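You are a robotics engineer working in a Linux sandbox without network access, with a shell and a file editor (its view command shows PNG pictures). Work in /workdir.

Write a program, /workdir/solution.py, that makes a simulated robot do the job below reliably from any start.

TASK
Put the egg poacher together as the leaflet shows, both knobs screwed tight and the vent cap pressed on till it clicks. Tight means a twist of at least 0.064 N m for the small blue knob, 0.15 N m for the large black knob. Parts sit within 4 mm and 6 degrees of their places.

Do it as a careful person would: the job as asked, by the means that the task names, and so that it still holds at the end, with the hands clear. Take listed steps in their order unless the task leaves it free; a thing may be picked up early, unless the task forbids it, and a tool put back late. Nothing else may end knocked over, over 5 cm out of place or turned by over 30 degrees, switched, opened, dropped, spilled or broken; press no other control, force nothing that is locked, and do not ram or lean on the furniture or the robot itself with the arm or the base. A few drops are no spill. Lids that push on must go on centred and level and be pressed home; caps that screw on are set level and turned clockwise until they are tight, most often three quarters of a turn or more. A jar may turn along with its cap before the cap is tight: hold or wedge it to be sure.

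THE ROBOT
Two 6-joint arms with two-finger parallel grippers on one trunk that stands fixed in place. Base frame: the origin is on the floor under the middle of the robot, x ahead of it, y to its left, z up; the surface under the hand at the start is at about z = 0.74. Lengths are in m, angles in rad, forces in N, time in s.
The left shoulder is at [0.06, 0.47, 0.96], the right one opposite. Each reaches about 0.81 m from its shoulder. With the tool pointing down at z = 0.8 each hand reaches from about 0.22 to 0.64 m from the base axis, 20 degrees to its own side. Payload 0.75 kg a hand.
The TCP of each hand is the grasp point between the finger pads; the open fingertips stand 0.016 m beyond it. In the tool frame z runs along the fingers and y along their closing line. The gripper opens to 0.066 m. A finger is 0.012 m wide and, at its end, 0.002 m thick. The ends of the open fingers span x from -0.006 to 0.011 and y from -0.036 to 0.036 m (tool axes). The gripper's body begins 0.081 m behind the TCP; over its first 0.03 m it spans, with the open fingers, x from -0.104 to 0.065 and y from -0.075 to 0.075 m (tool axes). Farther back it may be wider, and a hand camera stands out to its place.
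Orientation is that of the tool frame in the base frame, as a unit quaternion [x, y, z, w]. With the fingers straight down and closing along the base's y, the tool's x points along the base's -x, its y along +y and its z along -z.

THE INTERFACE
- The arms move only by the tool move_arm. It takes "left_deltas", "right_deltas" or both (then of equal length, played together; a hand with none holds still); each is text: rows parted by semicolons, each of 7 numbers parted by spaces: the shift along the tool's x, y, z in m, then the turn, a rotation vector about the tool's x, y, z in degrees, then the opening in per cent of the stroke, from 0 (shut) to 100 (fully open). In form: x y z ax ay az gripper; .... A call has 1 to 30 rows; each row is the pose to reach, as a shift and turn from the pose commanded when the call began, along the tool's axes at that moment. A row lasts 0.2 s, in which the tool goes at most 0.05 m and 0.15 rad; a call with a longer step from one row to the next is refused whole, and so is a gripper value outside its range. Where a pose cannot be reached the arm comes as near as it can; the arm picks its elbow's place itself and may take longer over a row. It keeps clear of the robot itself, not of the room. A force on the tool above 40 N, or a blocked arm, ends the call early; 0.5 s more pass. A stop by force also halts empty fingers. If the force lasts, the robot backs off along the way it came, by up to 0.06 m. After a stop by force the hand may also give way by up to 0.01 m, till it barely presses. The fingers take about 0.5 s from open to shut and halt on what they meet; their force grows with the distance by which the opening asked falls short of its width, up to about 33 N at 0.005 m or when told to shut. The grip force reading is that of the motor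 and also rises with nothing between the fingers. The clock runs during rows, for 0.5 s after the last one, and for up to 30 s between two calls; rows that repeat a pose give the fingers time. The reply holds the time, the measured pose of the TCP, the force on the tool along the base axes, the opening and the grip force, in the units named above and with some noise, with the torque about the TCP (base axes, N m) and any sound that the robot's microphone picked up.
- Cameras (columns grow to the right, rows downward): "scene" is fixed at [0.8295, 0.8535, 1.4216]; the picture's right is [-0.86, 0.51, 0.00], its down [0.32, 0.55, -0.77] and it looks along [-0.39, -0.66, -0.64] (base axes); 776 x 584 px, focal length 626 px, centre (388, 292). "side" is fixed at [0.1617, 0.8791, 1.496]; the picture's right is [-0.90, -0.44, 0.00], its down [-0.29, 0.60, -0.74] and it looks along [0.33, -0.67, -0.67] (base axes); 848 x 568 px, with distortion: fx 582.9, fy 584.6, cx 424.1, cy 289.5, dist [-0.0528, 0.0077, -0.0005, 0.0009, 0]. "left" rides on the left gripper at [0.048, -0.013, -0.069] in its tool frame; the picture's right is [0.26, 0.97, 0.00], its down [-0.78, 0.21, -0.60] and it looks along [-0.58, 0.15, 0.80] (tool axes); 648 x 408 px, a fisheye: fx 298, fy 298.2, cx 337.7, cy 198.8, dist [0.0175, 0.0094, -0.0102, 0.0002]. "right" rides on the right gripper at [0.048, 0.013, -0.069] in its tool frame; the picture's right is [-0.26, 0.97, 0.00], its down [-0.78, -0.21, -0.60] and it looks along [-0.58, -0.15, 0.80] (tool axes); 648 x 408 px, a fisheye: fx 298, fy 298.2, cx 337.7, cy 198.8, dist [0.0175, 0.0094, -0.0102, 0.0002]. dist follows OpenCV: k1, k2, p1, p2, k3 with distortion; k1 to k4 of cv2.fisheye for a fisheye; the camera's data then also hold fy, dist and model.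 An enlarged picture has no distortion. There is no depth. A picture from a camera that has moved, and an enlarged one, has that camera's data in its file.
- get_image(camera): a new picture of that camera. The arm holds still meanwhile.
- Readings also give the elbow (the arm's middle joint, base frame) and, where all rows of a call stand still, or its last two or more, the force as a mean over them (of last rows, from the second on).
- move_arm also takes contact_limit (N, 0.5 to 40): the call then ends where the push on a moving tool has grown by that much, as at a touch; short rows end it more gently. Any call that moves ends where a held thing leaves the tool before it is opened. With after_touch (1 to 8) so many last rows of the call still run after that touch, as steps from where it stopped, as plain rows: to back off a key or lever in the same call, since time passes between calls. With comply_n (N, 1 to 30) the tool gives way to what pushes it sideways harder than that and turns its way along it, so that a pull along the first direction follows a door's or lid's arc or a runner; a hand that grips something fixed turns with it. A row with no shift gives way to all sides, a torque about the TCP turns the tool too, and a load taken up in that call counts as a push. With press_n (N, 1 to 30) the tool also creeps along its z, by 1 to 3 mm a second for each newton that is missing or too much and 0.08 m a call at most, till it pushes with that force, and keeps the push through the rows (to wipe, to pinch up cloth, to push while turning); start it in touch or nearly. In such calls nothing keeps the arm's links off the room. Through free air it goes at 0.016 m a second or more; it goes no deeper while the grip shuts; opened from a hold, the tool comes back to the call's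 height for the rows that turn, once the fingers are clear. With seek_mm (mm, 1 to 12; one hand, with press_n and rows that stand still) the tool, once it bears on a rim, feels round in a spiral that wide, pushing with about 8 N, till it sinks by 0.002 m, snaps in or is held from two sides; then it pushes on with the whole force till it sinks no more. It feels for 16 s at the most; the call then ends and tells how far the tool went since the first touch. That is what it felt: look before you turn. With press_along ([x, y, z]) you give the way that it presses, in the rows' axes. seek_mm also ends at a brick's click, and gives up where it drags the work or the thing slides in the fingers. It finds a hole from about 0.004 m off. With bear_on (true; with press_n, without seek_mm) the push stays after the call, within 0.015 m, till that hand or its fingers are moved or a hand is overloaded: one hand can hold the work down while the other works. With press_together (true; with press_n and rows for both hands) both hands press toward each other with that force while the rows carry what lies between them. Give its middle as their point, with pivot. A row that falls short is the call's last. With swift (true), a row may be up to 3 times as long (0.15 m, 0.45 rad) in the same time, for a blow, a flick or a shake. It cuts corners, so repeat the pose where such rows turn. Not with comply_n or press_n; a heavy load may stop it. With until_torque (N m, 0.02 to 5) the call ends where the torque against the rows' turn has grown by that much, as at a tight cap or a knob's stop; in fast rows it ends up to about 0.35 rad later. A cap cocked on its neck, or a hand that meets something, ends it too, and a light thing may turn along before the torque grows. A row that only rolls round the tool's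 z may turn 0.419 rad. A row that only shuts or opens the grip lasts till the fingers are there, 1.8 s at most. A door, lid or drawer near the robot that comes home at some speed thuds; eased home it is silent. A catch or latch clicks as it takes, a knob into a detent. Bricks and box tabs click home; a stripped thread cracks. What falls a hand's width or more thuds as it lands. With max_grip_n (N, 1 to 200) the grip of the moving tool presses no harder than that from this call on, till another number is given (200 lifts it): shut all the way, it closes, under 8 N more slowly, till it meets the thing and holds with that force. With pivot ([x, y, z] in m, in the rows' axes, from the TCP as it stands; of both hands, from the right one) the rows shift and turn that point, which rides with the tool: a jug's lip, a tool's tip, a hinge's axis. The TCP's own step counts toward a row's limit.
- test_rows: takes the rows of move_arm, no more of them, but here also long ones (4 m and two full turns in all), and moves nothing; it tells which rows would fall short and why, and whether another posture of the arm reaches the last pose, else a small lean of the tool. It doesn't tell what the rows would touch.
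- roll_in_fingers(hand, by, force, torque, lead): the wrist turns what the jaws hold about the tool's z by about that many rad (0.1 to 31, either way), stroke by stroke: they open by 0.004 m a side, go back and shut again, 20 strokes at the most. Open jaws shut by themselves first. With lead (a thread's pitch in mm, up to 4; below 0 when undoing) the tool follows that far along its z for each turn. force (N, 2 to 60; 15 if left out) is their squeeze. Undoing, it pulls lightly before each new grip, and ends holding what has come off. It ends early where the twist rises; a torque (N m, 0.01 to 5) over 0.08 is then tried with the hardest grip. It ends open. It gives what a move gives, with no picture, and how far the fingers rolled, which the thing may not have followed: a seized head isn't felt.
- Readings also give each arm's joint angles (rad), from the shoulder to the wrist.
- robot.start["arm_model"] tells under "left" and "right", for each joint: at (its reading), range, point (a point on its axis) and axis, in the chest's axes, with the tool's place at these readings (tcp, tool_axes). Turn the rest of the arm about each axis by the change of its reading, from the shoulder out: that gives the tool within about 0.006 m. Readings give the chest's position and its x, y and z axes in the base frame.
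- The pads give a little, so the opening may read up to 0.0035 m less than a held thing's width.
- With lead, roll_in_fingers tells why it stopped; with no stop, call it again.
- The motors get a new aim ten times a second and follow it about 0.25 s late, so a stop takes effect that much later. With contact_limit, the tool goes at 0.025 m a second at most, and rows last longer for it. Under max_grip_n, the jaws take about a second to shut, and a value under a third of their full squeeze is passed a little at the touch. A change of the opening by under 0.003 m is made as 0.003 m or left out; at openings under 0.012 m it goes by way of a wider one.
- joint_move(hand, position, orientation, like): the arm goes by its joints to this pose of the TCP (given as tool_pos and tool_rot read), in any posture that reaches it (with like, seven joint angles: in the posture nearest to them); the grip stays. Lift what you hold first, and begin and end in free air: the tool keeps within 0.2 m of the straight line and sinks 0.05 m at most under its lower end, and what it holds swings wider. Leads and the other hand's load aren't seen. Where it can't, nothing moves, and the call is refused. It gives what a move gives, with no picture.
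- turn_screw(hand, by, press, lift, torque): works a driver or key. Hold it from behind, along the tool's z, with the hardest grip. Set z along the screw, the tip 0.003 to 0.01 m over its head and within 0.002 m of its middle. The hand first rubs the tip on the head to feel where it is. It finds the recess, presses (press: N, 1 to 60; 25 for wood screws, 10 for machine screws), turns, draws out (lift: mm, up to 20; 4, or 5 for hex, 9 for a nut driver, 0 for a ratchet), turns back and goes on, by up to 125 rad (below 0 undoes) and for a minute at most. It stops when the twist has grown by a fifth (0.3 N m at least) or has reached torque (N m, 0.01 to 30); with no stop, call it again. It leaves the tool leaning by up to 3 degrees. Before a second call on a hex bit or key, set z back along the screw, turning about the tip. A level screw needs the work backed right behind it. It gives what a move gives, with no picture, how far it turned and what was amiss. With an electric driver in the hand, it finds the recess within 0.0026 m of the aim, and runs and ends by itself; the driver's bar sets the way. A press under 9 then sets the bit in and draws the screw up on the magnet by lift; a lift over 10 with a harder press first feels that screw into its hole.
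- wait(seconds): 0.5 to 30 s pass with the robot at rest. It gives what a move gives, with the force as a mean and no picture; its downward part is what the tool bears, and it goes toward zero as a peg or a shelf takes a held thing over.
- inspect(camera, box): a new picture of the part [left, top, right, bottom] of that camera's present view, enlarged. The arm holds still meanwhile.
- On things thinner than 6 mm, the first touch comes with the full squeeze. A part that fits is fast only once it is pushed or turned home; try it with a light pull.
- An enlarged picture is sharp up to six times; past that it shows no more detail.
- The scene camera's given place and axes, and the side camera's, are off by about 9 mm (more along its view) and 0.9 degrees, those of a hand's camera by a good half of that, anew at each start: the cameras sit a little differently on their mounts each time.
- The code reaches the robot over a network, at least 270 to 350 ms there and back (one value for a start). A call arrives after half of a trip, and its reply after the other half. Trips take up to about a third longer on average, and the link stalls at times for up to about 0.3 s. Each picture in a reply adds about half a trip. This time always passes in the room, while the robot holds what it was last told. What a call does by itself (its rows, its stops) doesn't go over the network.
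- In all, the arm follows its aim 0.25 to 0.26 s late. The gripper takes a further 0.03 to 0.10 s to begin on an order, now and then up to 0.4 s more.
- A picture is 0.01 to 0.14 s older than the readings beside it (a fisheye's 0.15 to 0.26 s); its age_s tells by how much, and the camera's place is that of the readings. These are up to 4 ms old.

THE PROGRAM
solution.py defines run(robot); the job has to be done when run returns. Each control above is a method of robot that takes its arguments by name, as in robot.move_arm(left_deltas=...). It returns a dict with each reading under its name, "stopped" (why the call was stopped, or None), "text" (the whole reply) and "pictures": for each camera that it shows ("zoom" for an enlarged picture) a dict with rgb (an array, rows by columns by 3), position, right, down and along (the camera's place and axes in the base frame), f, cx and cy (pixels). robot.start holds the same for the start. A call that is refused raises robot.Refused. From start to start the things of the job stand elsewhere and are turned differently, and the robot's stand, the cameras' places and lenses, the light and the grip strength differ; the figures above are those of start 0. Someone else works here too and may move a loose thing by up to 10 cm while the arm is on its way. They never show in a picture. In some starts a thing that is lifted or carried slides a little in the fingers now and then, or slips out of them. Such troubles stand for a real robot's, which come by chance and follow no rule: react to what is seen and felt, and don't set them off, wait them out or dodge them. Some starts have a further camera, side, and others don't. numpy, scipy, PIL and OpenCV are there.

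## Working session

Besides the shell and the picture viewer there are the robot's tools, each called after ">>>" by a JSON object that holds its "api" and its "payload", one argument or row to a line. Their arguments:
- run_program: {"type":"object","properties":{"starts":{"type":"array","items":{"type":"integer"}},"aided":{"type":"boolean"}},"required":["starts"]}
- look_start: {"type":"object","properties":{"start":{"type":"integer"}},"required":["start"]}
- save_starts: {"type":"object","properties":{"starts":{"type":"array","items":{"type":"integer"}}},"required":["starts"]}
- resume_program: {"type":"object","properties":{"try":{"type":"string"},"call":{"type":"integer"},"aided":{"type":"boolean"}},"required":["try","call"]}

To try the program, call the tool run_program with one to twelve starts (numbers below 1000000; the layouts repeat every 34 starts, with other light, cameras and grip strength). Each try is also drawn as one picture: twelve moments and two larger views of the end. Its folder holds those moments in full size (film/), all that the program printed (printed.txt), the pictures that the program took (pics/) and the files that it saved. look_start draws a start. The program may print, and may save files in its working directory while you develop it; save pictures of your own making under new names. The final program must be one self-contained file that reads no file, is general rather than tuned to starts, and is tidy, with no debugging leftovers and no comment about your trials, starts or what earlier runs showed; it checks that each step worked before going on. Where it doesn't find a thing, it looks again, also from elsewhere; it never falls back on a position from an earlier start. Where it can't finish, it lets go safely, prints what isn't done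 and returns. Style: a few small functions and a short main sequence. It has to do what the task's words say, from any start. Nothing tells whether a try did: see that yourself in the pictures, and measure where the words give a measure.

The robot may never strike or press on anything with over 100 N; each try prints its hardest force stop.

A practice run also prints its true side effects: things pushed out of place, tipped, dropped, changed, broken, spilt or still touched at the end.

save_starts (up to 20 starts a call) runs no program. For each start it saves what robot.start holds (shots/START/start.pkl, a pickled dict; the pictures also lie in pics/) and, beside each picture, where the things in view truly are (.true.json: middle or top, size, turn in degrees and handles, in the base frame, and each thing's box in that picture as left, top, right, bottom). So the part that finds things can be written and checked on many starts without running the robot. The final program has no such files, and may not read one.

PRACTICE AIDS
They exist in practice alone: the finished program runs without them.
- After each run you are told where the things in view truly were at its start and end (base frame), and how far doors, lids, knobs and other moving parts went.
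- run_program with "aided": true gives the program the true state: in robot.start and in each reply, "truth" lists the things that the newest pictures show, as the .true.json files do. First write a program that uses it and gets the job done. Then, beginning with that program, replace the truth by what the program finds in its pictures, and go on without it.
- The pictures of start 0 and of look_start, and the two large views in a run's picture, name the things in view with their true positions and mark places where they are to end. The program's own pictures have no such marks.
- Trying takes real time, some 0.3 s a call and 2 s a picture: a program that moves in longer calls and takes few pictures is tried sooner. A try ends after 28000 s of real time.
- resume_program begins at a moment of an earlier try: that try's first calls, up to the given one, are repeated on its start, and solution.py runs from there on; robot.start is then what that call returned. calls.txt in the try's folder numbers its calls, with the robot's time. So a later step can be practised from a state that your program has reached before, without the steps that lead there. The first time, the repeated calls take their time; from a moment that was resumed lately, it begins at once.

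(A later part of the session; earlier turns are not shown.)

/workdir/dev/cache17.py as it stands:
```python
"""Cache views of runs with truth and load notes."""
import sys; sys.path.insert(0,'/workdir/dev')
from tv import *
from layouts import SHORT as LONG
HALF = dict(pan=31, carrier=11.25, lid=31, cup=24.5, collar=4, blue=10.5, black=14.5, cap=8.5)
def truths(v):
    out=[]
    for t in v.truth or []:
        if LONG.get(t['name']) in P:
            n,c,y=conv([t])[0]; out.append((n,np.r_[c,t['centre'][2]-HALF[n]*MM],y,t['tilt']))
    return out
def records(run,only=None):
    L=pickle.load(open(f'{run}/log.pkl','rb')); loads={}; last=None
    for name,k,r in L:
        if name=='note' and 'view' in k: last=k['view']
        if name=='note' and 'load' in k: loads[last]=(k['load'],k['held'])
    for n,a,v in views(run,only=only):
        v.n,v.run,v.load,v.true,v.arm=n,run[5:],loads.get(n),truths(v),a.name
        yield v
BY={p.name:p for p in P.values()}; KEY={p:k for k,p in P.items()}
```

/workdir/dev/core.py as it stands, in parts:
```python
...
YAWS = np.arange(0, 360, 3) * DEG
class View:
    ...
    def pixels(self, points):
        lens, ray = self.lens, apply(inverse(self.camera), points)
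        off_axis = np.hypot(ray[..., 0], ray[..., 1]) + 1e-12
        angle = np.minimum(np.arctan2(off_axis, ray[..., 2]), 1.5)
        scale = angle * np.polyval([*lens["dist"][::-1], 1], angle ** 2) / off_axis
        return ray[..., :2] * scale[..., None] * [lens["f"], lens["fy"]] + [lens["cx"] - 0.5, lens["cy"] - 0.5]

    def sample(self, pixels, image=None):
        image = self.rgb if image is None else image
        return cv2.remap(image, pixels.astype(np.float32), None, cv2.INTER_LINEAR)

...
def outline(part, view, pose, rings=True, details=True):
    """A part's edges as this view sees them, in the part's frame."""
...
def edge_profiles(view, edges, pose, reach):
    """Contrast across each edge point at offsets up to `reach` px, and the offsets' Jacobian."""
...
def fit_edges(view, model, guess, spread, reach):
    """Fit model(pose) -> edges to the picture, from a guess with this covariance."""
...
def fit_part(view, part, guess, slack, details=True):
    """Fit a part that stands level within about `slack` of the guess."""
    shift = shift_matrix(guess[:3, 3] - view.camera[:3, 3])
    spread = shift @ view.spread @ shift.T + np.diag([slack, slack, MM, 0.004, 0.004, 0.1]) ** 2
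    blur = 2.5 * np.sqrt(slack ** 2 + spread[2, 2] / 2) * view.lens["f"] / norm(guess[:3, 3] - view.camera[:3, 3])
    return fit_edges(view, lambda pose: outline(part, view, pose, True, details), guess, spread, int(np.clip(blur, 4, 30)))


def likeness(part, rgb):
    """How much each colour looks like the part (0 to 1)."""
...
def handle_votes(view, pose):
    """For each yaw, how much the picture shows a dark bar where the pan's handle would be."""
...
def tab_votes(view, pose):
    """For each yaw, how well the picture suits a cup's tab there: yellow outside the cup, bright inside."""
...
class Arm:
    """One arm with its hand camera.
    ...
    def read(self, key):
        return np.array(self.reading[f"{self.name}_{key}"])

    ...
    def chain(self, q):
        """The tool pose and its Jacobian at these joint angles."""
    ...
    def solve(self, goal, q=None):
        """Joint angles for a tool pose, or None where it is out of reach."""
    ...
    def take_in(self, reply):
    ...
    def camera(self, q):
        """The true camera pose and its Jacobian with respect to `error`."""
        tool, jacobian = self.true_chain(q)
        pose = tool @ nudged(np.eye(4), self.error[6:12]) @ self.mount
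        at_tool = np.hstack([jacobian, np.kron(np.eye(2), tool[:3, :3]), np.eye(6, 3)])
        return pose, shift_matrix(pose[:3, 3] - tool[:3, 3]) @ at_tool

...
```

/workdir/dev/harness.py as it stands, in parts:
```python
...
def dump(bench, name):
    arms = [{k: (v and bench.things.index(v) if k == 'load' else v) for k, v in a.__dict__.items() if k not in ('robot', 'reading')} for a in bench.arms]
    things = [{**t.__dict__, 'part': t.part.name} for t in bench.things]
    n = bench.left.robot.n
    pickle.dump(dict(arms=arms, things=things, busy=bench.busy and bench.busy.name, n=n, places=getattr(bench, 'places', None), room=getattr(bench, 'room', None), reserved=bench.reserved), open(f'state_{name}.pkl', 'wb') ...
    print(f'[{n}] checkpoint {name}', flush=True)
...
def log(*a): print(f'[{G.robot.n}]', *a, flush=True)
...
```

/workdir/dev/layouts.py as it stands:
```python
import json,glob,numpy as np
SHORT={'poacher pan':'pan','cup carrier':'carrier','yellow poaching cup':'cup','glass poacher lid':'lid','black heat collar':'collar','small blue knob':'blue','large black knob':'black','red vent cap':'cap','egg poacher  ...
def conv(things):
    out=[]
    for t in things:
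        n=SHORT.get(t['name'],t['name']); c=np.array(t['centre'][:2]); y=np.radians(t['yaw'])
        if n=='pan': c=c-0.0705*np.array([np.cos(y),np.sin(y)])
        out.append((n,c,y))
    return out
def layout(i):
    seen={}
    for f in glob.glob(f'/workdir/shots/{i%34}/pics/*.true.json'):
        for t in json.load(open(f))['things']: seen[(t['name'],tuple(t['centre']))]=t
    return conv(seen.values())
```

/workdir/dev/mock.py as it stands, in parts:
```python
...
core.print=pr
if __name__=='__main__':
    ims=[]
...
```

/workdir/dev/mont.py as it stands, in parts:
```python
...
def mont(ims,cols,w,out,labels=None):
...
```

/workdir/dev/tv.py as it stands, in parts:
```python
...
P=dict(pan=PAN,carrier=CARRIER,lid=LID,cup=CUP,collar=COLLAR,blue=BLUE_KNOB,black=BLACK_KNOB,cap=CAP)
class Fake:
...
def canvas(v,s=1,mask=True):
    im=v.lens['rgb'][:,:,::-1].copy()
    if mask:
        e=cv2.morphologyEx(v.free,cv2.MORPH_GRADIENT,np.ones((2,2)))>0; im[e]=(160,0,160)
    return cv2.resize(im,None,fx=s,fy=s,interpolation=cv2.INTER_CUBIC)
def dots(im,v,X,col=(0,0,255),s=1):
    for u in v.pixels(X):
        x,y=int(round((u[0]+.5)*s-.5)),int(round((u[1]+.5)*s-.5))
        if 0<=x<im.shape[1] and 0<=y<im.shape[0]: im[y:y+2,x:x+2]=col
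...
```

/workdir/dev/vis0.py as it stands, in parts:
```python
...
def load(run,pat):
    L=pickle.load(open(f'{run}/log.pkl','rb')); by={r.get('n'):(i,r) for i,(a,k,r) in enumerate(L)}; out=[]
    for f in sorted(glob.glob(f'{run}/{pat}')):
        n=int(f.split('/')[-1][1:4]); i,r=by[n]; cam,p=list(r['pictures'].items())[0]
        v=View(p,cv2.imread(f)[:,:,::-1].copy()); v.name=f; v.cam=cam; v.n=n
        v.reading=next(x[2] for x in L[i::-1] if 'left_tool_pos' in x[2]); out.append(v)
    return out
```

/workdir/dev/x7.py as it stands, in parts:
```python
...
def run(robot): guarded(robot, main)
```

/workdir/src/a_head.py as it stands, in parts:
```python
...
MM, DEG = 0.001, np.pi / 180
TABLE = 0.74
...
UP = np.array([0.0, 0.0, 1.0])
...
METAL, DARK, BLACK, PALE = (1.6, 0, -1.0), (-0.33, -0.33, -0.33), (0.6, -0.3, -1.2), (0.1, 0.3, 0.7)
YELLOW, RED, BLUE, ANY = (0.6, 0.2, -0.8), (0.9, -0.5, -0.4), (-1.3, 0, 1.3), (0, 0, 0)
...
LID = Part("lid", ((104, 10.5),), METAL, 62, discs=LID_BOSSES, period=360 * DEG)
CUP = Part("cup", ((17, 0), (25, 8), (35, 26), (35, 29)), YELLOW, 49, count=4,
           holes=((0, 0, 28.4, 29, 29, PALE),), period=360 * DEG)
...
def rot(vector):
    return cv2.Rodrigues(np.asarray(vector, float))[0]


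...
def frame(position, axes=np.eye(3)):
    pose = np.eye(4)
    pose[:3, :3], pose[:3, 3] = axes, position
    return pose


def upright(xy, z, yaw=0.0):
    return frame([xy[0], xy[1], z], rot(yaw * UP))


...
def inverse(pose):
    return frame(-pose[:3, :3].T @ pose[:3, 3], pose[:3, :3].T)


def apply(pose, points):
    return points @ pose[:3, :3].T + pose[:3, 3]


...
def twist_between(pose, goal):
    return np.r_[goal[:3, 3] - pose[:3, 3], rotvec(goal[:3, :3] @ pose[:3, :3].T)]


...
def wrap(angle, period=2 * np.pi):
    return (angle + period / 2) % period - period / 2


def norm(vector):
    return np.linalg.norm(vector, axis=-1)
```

```bash
cd /workdir; export OMP_NUM_THREADS=1; cat > /tmp/tab.py <<'E'
import sys; sys.path.insert(0,'/workdir/dev')
from cache17 import *
W=pickle.load(open('/tmp/cups.pkl','rb'))
def spun(points):
    return np.array([apply(upright((0,0),0,y),points) for y in YAWS])
def edge_votes(view,pose,sc=0.12,base=0.35,reach=1,w2=9):
    eye=apply(inverse(pose),view.camera[:3,3])
    pts=np.array([[x,y,z] for y in(-w2,w2) for x in(29.5,33.5) for z in(33,37,41,45)]+[[x,y,49] for y in(-w2,w2) for x in(30.5,32.5)]+[[x,y,49] for x in(29.5,33.5) for y in(-6,-2,2,6)])*MM
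    tan=np.array([[0,0,1]]*16+[[1,0,0]]*4+[[0,1,0]]*8,float)
    P_,T=spun(pts).reshape(-1,3),spun(tan).reshape(-1,3)
    drop=lambda p:(eye+(p-eye)*(eye[2]-.029)/(eye[2]-p[:,2:]))[:,:2]
    a=drop(P_); d=(drop(P_+1e-4*T)-a)/1e-4
    radial=abs((a*d).sum(1))/norm(a)
    w=np.where(abs(norm(a)-.0317)<.006,radial,norm(d))
    c,_,shown=edge_profiles(view,[P_,T,0*T],upright(pose[:2,3],pose[2,3],0) ,reach) if False else edge_profiles(view,[P_,T,0*T],pose,reach)
    return ((np.clip(c.max(1)/sc,0,1)-base)*np.minimum(w,1)*shown).reshape(len(YAWS),-1).mean(1)
def outside_votes(view,pose):
    spots = np.stack(np.meshgrid([31.5], np.arange(-7.5, 8, 2.5), [49, 44, 39]), -1).reshape(-1, 3) * MM
    local=spun(spots); eye=apply(inverse(pose), view.camera[:3, 3]); pixels=view.pixels(apply(pose,local))
    behind = norm((eye + (local - eye) * (eye[2] - 29 * MM) / (eye[2] - local[..., 2:]))[..., :2])
    return ((behind>36.5*MM)*(likeness(CUP,view.sample(pixels))-.5)*view.sample(pixels,view.free)).mean(1)
def score(name,V):
    V=np.array([gaussian_filter1d(v,1.5,mode='wrap') for v in V]); e=np.degrees(abs(wrap(YAWS[V.argmax(1)]-np.array([w.yaw for w in W]))))
    far=abs(wrap(YAWS[None]-YAWS[V.argmax(1)][:,None]))>.6; margin=V.max(1)-np.where(far,V,-9).max(1)
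    print(name,'ok %.2f'%(e<12).mean(),'med %.1f'%np.median(e[e<12]),'bad margins',np.sort(margin[e>20])[-4:]*100,'ok margins',np.percentile(margin[e<12],[10,25,50])*100); return e
if __name__=='__main__':
    poses=[upright(w.fit.xy,w.fit.pose[2,3]) for w in W]
    old=np.array([tab_votes(w,p) for w,p in zip(W,poses)]); score('old',old)
    out=np.array([outside_votes(w,p) for w,p in zip(W,poses)]); score('out',out)
    for sc,base in((.12,.35),(.2,.25),(.07,.5)):
        E=np.array([edge_votes(w,p,sc,base) for w,p in zip(W,poses)]); score(f'edge {sc} {base}',E); score('  +out',E+out); score('  +.5out',E+.5*out); score('  +old',E+.5*old)
E
python3 /tmp/tab.py
```

```text
old ok 0.62 med 2.0 bad margins [26.  32.4 36.5 42.2] ok margins [ 0.4  2.9 11. ]
out ok 0.46 med 2.0 bad margins [26.  32.3 39.1 42.2] ok margins [ 0.   1.7 12.6]
edge 0.12 0.35 ok 0.75 med 1.0 bad margins [22.1 22.4 25.  25.7] ok margins [ 3.2  6.1 10.9]
  +out ok 0.80 med 1.0 bad margins [32.  33.5 35.5 52.2] ok margins [ 3.8  7.2 15.2]
  +.5out ok 0.80 med 1.0 bad margins [25.2 28.4 28.6 39.7] ok margins [ 3.7  6.8 13.1]
  +old ok 0.80 med 1.0 bad margins [24.6 26.1 28.6 39.9] ok margins [ 3.9  7.5 15.5]
edge 0.2 0.25 ok 0.74 med 1.0 bad margins [19.9 21.2 22.  26.4] ok margins [ 3.5  6.1 12.1]
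  +out ok 0.78 med 1.0 bad margins [29.5 30.8 31.2 54.9] ok margins [ 3.7  6.5 16.1]
  +.5out ok 0.78 med 1.0 bad margins [21.1 25.1 26.2 37.5] ok margins [ 3.6  6.4 14.7]
  +old ok 0.79 med 1.0 bad margins [22.2 24.8 24.9 37.8] ok margins [ 3.5  6.8 15.7]
edge 0.07 0.5 ok 0.73 med 1.0 bad margins [17.2 18.6 22.2 22.3] ok margins [2.9 5.2 8.8]
  +out ok 0.77 med 1.0 bad margins [35.  36.8 44.8 49.2] ok margins [ 3.4  6.6 12.4]
  +.5out ok 0.77 med 1.0 bad margins [23.  24.  27.1 33. ] ok margins [ 3.5  6.4 11.1]
  +old ok 0.79 med 1.0 bad margins [22.1 24.2 27.1 33.1] ok margins [ 3.7  7.2 13.1]
```

```bash
cd /workdir; export OMP_NUM_THREADS=1; cat > /tmp/tab2.py <<'E'
exec(open('/tmp/tab.py').read().split("if __name__")[0])
poses=[upright(w.fit.xy,w.fit.pose[2,3]) for w in W]
V=np.array([edge_votes(w,p)+.5*outside_votes(w,p) for w,p in zip(W,poses)]); e=score('x',V)
on=np.array([w.p[2]<TABLE+.005 for w in W]); print('table',on.sum(),(e[on]<12).mean(),'seated',(e[~on]<12).mean())
bad=[i for i in np.argsort(-V.max(1)) if e[i]>20 and on[i]]; print(len(bad)); ims=[];lab=[]
for i in bad[:32]:
    w=W[i]; s=200/max(w.rgb.shape[:2]); im=canvas(w,s,False)
    for y,c in((w.yaw,(0,255,0)),(YAWS[V[i].argmax()],(0,0,255))): dots(im,w,apply(upright(w.fit.xy,w.fit.pose[2,3],y),np.array([[31.5,k,49] for k in(-9,-4,0,4,9)])*MM),c,s)
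    ims.append(np.pad(im,((0,200-im.shape[0]),(0,200-im.shape[1]),(0,0)))); lab.append(f'{w.run[9:]}:{w.n} {V[i].max():.2f}')
mont(ims,8,180,'/tmp/m.png',lab)
E
python3 /tmp/tab2.py
```

```text
x ok 0.80 med 1.0 bad margins [25.2 28.4 28.6 39.7] ok margins [ 3.7  6.8 13.1]
table 475 0.8105263157894737 seated 0.696969696969697
85
```

View /tmp/m.png

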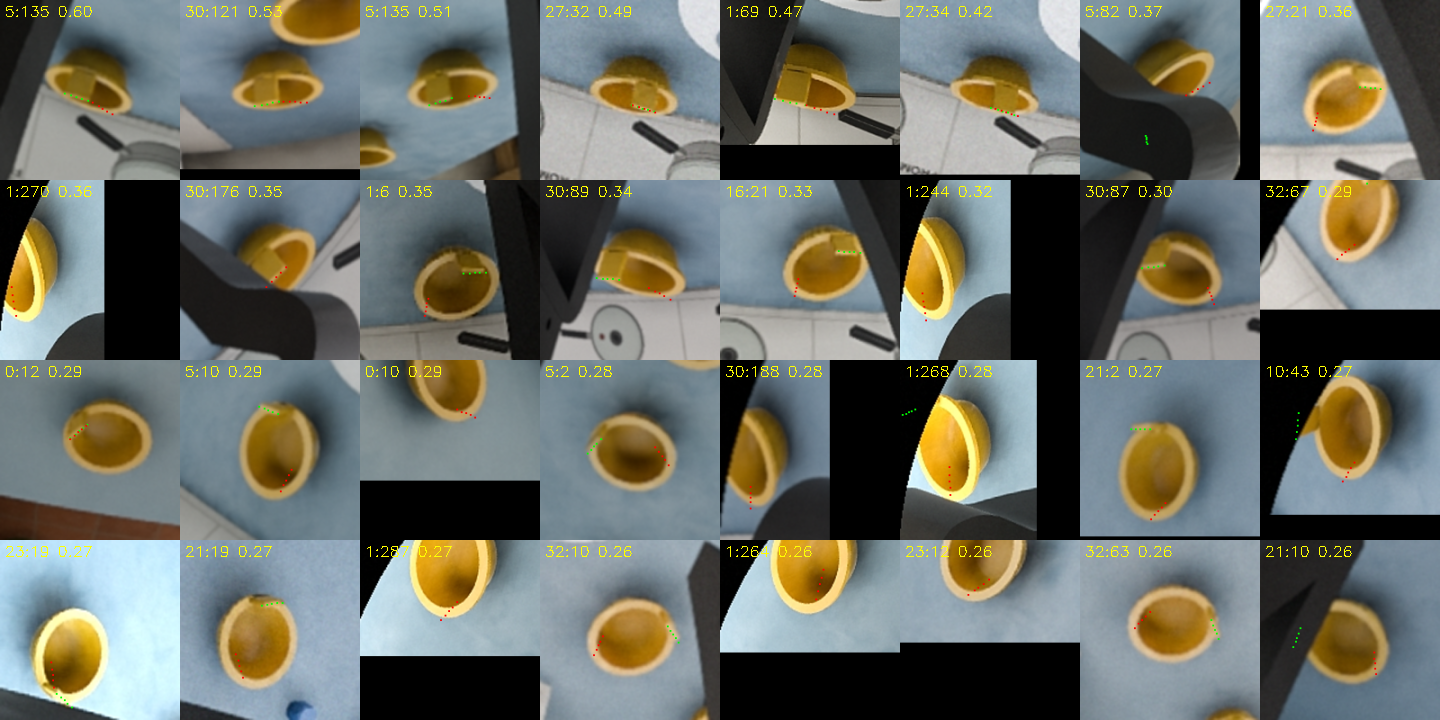

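```bash
cd /workdir; export OMP_NUM_THREADS=1; cat > /tmp/tab3.py <<'E'
exec(open('/tmp/tab.py').read().split("if __name__")[0])
def votes2(view,pose,sc=.15,base=.25,px=1.5,ko=.5):
    eye=apply(inverse(pose),view.camera[:3,3])
    def on_flange(spots):
        local=spun(spots*MM); return eye+(local-eye)*(eye[2]-.029)/(eye[2]-local[...,2:])
    def colours(p):
        u=view.pixels(apply(pose,p)); return view.sample(u),view.sample(u,view.free)
    sides=on_flange(np.array([[31.5,y,z] for y in(-9,9) for z in(30,34,38,42,46)]+[[x,y,48] for y in(-9,9) for x in(30.5,32.5)]))
    d=max(px*norm(eye)/300,.0015)/.0315
    (a,fa),(b,fb)=(colours(sides@rot(k*d*UP).T) for k in(-1,1))
    step=(np.clip(norm(a-b)/(sc*norm(a+b)/2+.02),0,1)-base)*fa*fb
    face=on_flange(np.array([[31.5,y,z] for y in np.arange(-7.5,8,2.5) for z in(39,44,48)]))
    c,f=colours(face)
    return step.mean(1)+ko*((norm(face[...,:2])>.0365)*(likeness(CUP,c)-.5)*f).mean(1)
poses=[upright(w.fit.xy,w.fit.pose[2,3]) for w in W]
near=np.array([w.fit.distance<.25 and w.fit.shown>.8 and w.p[2]<TABLE+.005 for w in W])
keys=[(w.run,tuple(np.round(w.p[:2],2)),round(w.yaw,1)) for w in W]
def acc(V,sel):
    G={}
    for v,k,w in zip(V,keys,W):
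        if sel(w) and w.p[2]<TABLE+.005: G.setdefault(k,[]).append(v*min(1,.25/w.fit.distance)**2)
    e=np.array([np.degrees(abs(wrap(YAWS[gaussian_filter1d(sum(g),1.5,mode='wrap').argmax()]-k[2]))) for k,g in G.items()]); return '%d/%d'%((e>15).sum(),len(e))
for a in((.15,.25,1.5,.5),(.1,.3,1.5,.5),(.25,.2,1.5,.5),(.15,.25,2.5,.5),(.15,.25,1.5,1),(.25,.2,2.5,.5),(.25,.2,1.5,1)):
    V=np.array([votes2(w,p,*a) for w,p in zip(W,poses)]); e=score(str(a),V); print('    near bad %d/%d'%((e[near]>15).sum(),near.sum()),'survey groups bad',acc(V,lambda w:w.n<30),'all',acc(V,lambda w:True))
V=np.array([tab_votes(w,p) for w,p in zip(W,poses)]); e=score('old',V); print('    near bad %d/%d'%((e[near]>15).sum(),near.sum()),'survey groups bad',acc(V,lambda w:w.n<30),'all',acc(V,lambda w:True))
E
python3 /tmp/tab3.py
```

```text
(0.15, 0.25, 1.5, 0.5) ok 0.90 med 1.0 bad margins [24.3 27.4 33.9 49.9] ok margins [ 9.2 16.4 24.6]
    near bad 0/121 survey groups bad 1/48 all 0/67
(0.1, 0.3, 1.5, 0.5) ok 0.90 med 1.0 bad margins [25.4 25.6 36.1 48.9] ok margins [10.1 18.3 27.6]
    near bad 1/121 survey groups bad 1/48 all 0/67
(0.25, 0.2, 1.5, 0.5) ok 0.90 med 1.0 bad margins [23.9 24.  25.2 44.7] ok margins [ 6.7 12.1 19.3]
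    near bad 0/121 survey groups bad 1/48 all 0/67
(0.15, 0.25, 2.5, 0.5) ok 0.88 med 1.0 bad margins [24.  24.3 35.1 49.9] ok margins [ 9.9 17.9 27.1]
    near bad 0/121 survey groups bad 1/48 all 0/67
(0.15, 0.25, 1.5, 1) ok 0.91 med 1.0 bad margins [36.4 36.9 46.7 62.1] ok margins [ 9.7 17.  26. ]
    near bad 0/121 survey groups bad 1/48 all 0/67
(0.25, 0.2, 2.5, 0.5) ok 0.89 med 1.0 bad margins [25.1 25.2 30.1 44.7] ok margins [ 7.4 14.3 21.6]
    near bad 0/121 survey groups bad 1/48 all 0/67
(0.25, 0.2, 1.5, 1) ok 0.91 med 1.0 bad margins [34.6 35.9 41.8 60.5] ok margins [ 7.5 12.1 19.8]
    near bad 0/121 survey groups bad 1/48 all 0/67
old ok 0.62 med 2.0 bad margins [26.  32.4 36.5 42.2] ok margins [ 0.4  2.9 11. ]
    near bad 51/121 survey groups bad 9/48 all 3/67
```

```bash
cd /workdir; export OMP_NUM_THREADS=1; cat > /tmp/hv.py <<'E'
import sys; sys.path.insert(0,'/workdir/dev')
from cache17 import *
import dataclasses
def spun(points): return np.array([apply(upright((0,0),0,y),points) for y in YAWS])
def hv(view,pose,mode):
    spots=np.array([[x,y,40] for x in range(135,240,10) for y in(-20,-6,6,20)])*MM
    pixels=view.pixels(pose[:3,3]+spun(spots)); blue=view.sample(pixels)[...,2].reshape(len(YAWS),-1,4)
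    free=view.sample(pixels,view.free).reshape(blue.shape).min(2)
    side=np.minimum(blue[...,0],blue[...,3]); 
    ridge=side/(np.maximum(blue[...,1],blue[...,2])+.01)
    return (np.clip(np.minimum((ridge-1.15)/.4,(side-mode)/.1),-.2,1)*free).mean(1)
def edge(view,pose,yaw,w=11):
    x=np.arange(135,236,5); pts=np.array([[a,s*w,40] for s in(-1,1) for a in x])*MM; t=np.array([[-s,0,0] for s in(-1,1) for a in x],float)
    g=upright(pose[:2,3],pose[2,3],yaw); sp=np.diag([.2*MM]*3+[.001,.001,.05])**2
    return fit_edges(view,lambda p:(pts,t,np.tile(DARK,(len(t),1))),g,sp,12)
def lv(view,pose,col,reach=2):
    part=dataclasses.replace(LID,discs=((56,0,10,48.5,48.5,col),))
    pts,t,c=outline(part,view,pose,rings=False)
    con,_,shown=edge_profiles(view,[spun(pts).reshape(-1,3),spun(t).reshape(-1,3),np.tile(c,(len(YAWS),1))],upright(pose[:2,3],pose[2,3]),reach)
    return np.where(shown,np.clip(con.max(1)/.2,0,1)-.3,0).reshape(len(YAWS),-1).mean(1)
out=[]
for run in sorted(glob.glob('runs/017_*')):
    for v in records(run):
        if v.load or v.n>130: continue
        for n,p,y,tilt in v.true:
            if n not in('pan','lid') or tilt>1 or norm(p-v.camera[:3,3])>.5: continue
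            part=P[n]; f=fit_part(v,part,upright(p[:2],p[2],y),6*MM,False)
            if f.match<.3 or f.shown<.45: continue
            if n=='pan': out.append((n,v.run,v.n,y,f.distance,p,dict(old=handle_votes(v,f.pose),a=hv(v,f.pose,.2),b=hv(v,f.pose,.4),c=hv(v,f.pose,.55))))
            else: out.append((n,v.run,v.n,y,f.distance,p,dict(metal=lv(v,f.pose,METAL),any=lv(v,f.pose,ANY),any1=lv(v,f.pose,ANY,1),red=lv(v,f.pose,(1.2,-1.2,0)),red3=lv(v,f.pose,(3,-3,0)),mix=lv(v,f.pose,(3,-2.5,0)))))
pickle.dump(out,open('/tmp/hv.pkl','wb'))
E
cat > /tmp/hv2.py <<'E'
import sys; sys.path.insert(0,'/workdir/dev')
from cache17 import *
out=pickle.load(open('/tmp/hv.pkl','rb'))
for n in('pan','lid'):
    O=[o for o in out if o[0]==n]; print(n,len(O))
    for k in O[0][6]:
        V=np.array([gaussian_filter1d(o[6][k],1,mode='wrap') for o in O]); e=np.degrees(wrap(YAWS[V.argmax(1)]-np.array([o[3] for o in O]))); ok=abs(e)<10
        G={}
        for o,v in zip(O,V):
            if o[2]<30: G.setdefault(o[1],[o[3],0])[1]+=v*min(1,.25/o[4])**2
        ge=[round(np.degrees(wrap(YAWS[v.argmax()]-y))) for y,v in G.values()]
        print(' ',k,'ok %.2f'%ok.mean(),'top false',np.sort(V.max(1)[~ok])[-4:]*100,'true',np.percentile(V.max(1)[ok],[10,50,90])*100,'survey',ge)
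E
time python3 /tmp/hv.py; python3 /tmp/hv2.py
```

```text
pan 130
  old ok 0.49 top false [23.4 27.4 27.7 31.3] true [ 3.6 25.3 44.7] survey [-7, -1, 3, -2, -1, -2, -4, -5, 0, -2, 1, -2]
  a ok 0.39 top false [0.4 1.  1.1 3.2] true [ 1.9  9.7 23.7] survey [-7, -1, 3, -2, -1, 1, -1, -5, 0, 1, 1, 139]
  b ok 0.40 top false [0.  0.  0.1 0.1] true [ 1.3  9.5 23.6] survey [-7, -1, 3, -2, -1, 1, -1, -5, 0, 1, 1, 139]
  c ok 0.40 top false [0.  0.  0.1 0.1] true [ 1.3  9.5 22.6] survey [-7, -1, 3, -2, -1, 1, -1, -5, 0, 1, 1, 139]
lid 113
  metal ok 0.71 top false [46.2 53.5 54.8 58.4] true [27.5 62.1 67.8] survey [-2, -1, 2, -2, 2, 2, 0, -6, -1, 3, 2, 2]
  any ok 0.50 top false [57.5 57.6 62.3 62.9] true [35.3 60.8 68.8] survey [-2, -1, 2, -5, 2, 2, 0, -6, -1, 3, 2, -1]
  any1 ok 0.50 top false [46.8 49.3 53.8 59.2] true [28.7 54.8 67.1] survey [-2, -1, 2, -5, 2, 2, 0, -6, -1, 3, 2, -1]
  red ok 0.84 top false [17.  18.9 24.9 27.6] true [ 8.3 29.7 58.5] survey [-2, -1, 2, -5, 2, 2, 0, -6, -1, 3, 2, 2]
  red3 ok 0.81 top false [44.8 45.5 54.7 56.8] true [35.4 64.4 67.9] survey [-2, -1, 2, -5, 2, 2, 0, -6, -1, 3, 2, 2]
  mix ok 0.77 top false [48.1 48.7 57.8 63. ] true [34.5 64.8 68.9] survey [-2, -1, 137, -5, 2, 2, 0, -6, -1, 3, 2, 2]
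real	0m32.548s
user	0m31.210s
sys	0m0.975s
```

```bash
cd /workdir; export OMP_NUM_THREADS=1
cat > dev/play.py <<'E'
"""Reconstruct joint commands from logged rows; collect (q, command - q, last direction)."""
import sys; sys.path.insert(0,'/workdir/dev')
from tv import *
def ik(a,goal,q):
    for _ in range(30):
        p,J=a.chain(q); m=twist_between(p,goal)
        if abs(m).max()<1e-7: break
        q=q+np.linalg.solve(J.T@J+1e-9*np.eye(6),J.T@m)
    return q
def collect(run):
    L=pickle.load(open(f'{run}/log.pkl','rb')); s=int(run.split('start')[-1].split('_')[0]); r=Fake(s%34)
    for h in('left','right'): L[0][2]['pictures'][h]['rgb']=r.start['pictures'][h]['rgb']
    r.start=L[0][2]; A={h:Arm(r,h) for h in('left','right')}; out=[]
    for name,k,rep in L[1:]:
        if name!='move_arm': continue
        for h,a in A.items():
            if h+'_deltas' not in k: continue
            rows=[np.array(x.split(),float) for x in k[h+'_deltas'].split(';')]; o=a.chain(a.command)[0]; cs=[a.command]
            for x in rows: cs.append(ik(a,o@frame(x[:3],rot(x[3:6]*DEG)),cs[-1]))
            q0=a.q; a.command=cs[-1]; a.take_in(rep)
            if rep['stopped'] or 'press_n' in k:
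                if 'press_n' in k: return out
                continue
            cs=np.array(cs); run_=np.zeros(6)
            for j in range(6):   # length of the last monotonic run of the command
                d=np.diff(cs[:,j])[::-1]; d=d[abs(d)>2e-4]
                if len(d): sg=np.sign(d[0]); n=np.argmax(np.r_[np.sign(d)!=sg,True]); run_[j]=d[:n].sum()
            T=a.chain(a.q)[0]
            out.append(dict(run=run[5:],n=rep['n'],h=h,q=a.q.copy(),lag=a.command-a.q,last=run_,dq=a.q-q0,d=norm(T[:2,3]-a.shoulder[:2]),z=T[2,3],op=rep[h+'_opening'],F=np.array(rep[h+'_force']),mono=abs(run_-(cs[-1]-cs[0]))<2e-3,rows=len(rows)))
    return out
if __name__=='__main__':
    D=[x for run in sorted(glob.glob('runs/017_*')) for x in collect(run)]; pickle.dump(D,open('/tmp/play.pkl','wb')); print(len(D))
    for j in range(6):
        print('joint',j)
        for lo,hi in((.2,.4),(.4,.47),(.47,.53),(.53,.58),(.58,.7)):
            o=[]
            for sg in(1,-1):
                v=np.array([x['lag'][j] for x in D if lo<=x['d']<hi and x['op']>.017 and (x['last'][j]*sg>[.02,.1,.04,.02,.03,.03][j] or x['mono'][j] and x['dq'][j]*sg>.006)])*1000
                o.append('%3d: %s'%(len(v),np.percentile(v,[15,50,85]) if len(v)>2 else ''))
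            print('  d',lo,hi,' + ',o[0].ljust(28),' - ',o[1])
E
python3 dev/play.py
```

```text
1068
joint 0
  d 0.2 0.4  +   36: [ 6.4 11.  18.8]         -   49: [-2.6  2.2  5.7]
  d 0.4 0.47  +   39: [-2.1  2.4  6.5]         -   74: [-2.5  1.7  6.5]
  d 0.47 0.53  +   36: [0.1 1.8 7.5]            -  109: [-4.  -0.7  2.6]
  d 0.53 0.58  +   31: [-0.2  2.6 11.3]         -   41: [-4.  -2.1 -0.1]
  d 0.58 0.7  +   20: [-1.   2.9 14.5]         -   20: [-3.  -1.1  0.4]
joint 1
  d 0.2 0.4  +   32: [10.1 13.6 17.5]         -   64: [-21.8 -17.6 -12.4]
  d 0.4 0.47  +  100: [ 5.1 12.6 20.2]         -   48: [-31.9 -26.8 -21.1]
  d 0.47 0.53  +  123: [ 3.4  9.8 18.7]         -   56: [-36.1 -31.7 -26.2]
  d 0.53 0.58  +   89: [-0.2  9.1 15.3]         -   17: [-47.  -39.3 -31.4]
  d 0.58 0.7  +   60: [-5.6  9.4 65.3]         -    7: [-46.7 -37.7 -15.6]
joint 2
  d 0.2 0.4  +   77: [ 0.3  5.6 10.9]         -    9: [-15.8 -14.4 -12.2]
  d 0.4 0.47  +   60: [ 4.4  9.3 14.5]         -   68: [-24.1 -14.9  -8.5]
  d 0.47 0.53  +   72: [ 1.7  8.2 16.3]         -   92: [-20.3 -10.2   0.1]
  d 0.53 0.58  +   47: [-2.6  7.3 17.5]         -   46: [-17.5  -6.6  11.4]
  d 0.58 0.7  +   29: [-5.6  4.2 26. ]         -   50: [-16.5  -2.7  23.7]
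joint 3
  d 0.2 0.4  +   34: [-10.6  -6.3  -1.6]      -   32: [-20.3 -15.1  -7.3]
  d 0.4 0.47  +   71: [-13.4  -1.7   7.5]      -   40: [-21.1 -16.8  -9.4]
  d 0.47 0.53  +   52: [-10.6  -3.5   7.9]      -   78: [-15.5  -7.2  -0.1]
  d 0.53 0.58  +   24: [-4.8  5.4 11. ]         -   28: [-8.6  1.3  8.7]
  d 0.58 0.7  +   14: [-11.6   1.6  10.3]      -   13: [-17.1 -13.9   4. ]
joint 4
  d 0.2 0.4  +   32: [ 1.1  7.6 12.3]         -   75: [-8.6 -3.5  1.4]
  d 0.4 0.47  +   77: [ 1.7  7.3 12.5]         -   80: [-10.5  -6.4  -2.1]
  d 0.47 0.53  +  101: [-1.9  2.8  9.3]         -   93: [-11.1  -5.2   3.3]
  d 0.53 0.58  +   52: [-8.3  0.3  8.7]         -   67: [-12.6  -5.5  -0.9]
  d 0.58 0.7  +   39: [-13.8  -0.7   8.5]      -   43: [-19.1  -4.1   4.9]
joint 5
  d 0.2 0.4  +   19: [ 0.5 12.2 23.2]         -   76: [-1.2  4.9 14.2]
  d 0.4 0.47  +   74: [-2.2  6.3 16.4]         -   44: [-4.9 -0.4  4.3]
  d 0.47 0.53  +   77: [-0.9  6.3  9.6]         -   89: [-9.3 -4.  -0.2]
  d 0.53 0.58  +   38: [-0.7  1.8  7.4]         -   41: [-8.5 -4.   2.6]
  d 0.58 0.7  +   22: [1.8 4.8 8.9]            -   24: [-5.  -0.2  2.7]
```

```bash
cd /workdir; ls; ls dev src runs | head -100; wc -l src/*
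```

```text
dev
pics
runs
shots
solution.py
src
start0
dev:
__pycache__
arm0.py
build.sh
cache17.py
core.py
err1.pkl
err1.py
err2.py
fing1.py
geo1.py
geo2.py
harness.py
kin.py
layouts.py
mock.py
mockall.sh
mont.py
play.py
plot.py
rec.py
tv.py
vis0.py
x1.py
x2.py
x3.py
x4.py
x5.py
x6.py
x7.py

runs:
003_start8
004_start0
005_start0
006_start13
006_start2
006_start24
006_start8
007_start0
007_start1
008_start0
008_start1
009_start0
009_start1
009_start10
009_start14
009_start17
009_start21
009_start23
009_start27
009_start3
009_start30
009_start33
009_start5
010_start0
010_start10
011_start0
012_start0
013_start0
014_start0
015_start0
016_start0
017_start0
017_start1
017_start10
017_start13
017_start16
017_start2
017_start21
017_start23
017_start27
017_start30
017_start32
017_start5

src:
a_head.py
b_vision.py
c_arm.py
d_bench.py
e_handling.py
f_task.py
  134 src/a_head.py
  276 src/b_vision.py
  289 src/c_arm.py
  193 src/d_bench.py
  182 src/e_handling.py
  239 src/f_task.py
 1313 total
```

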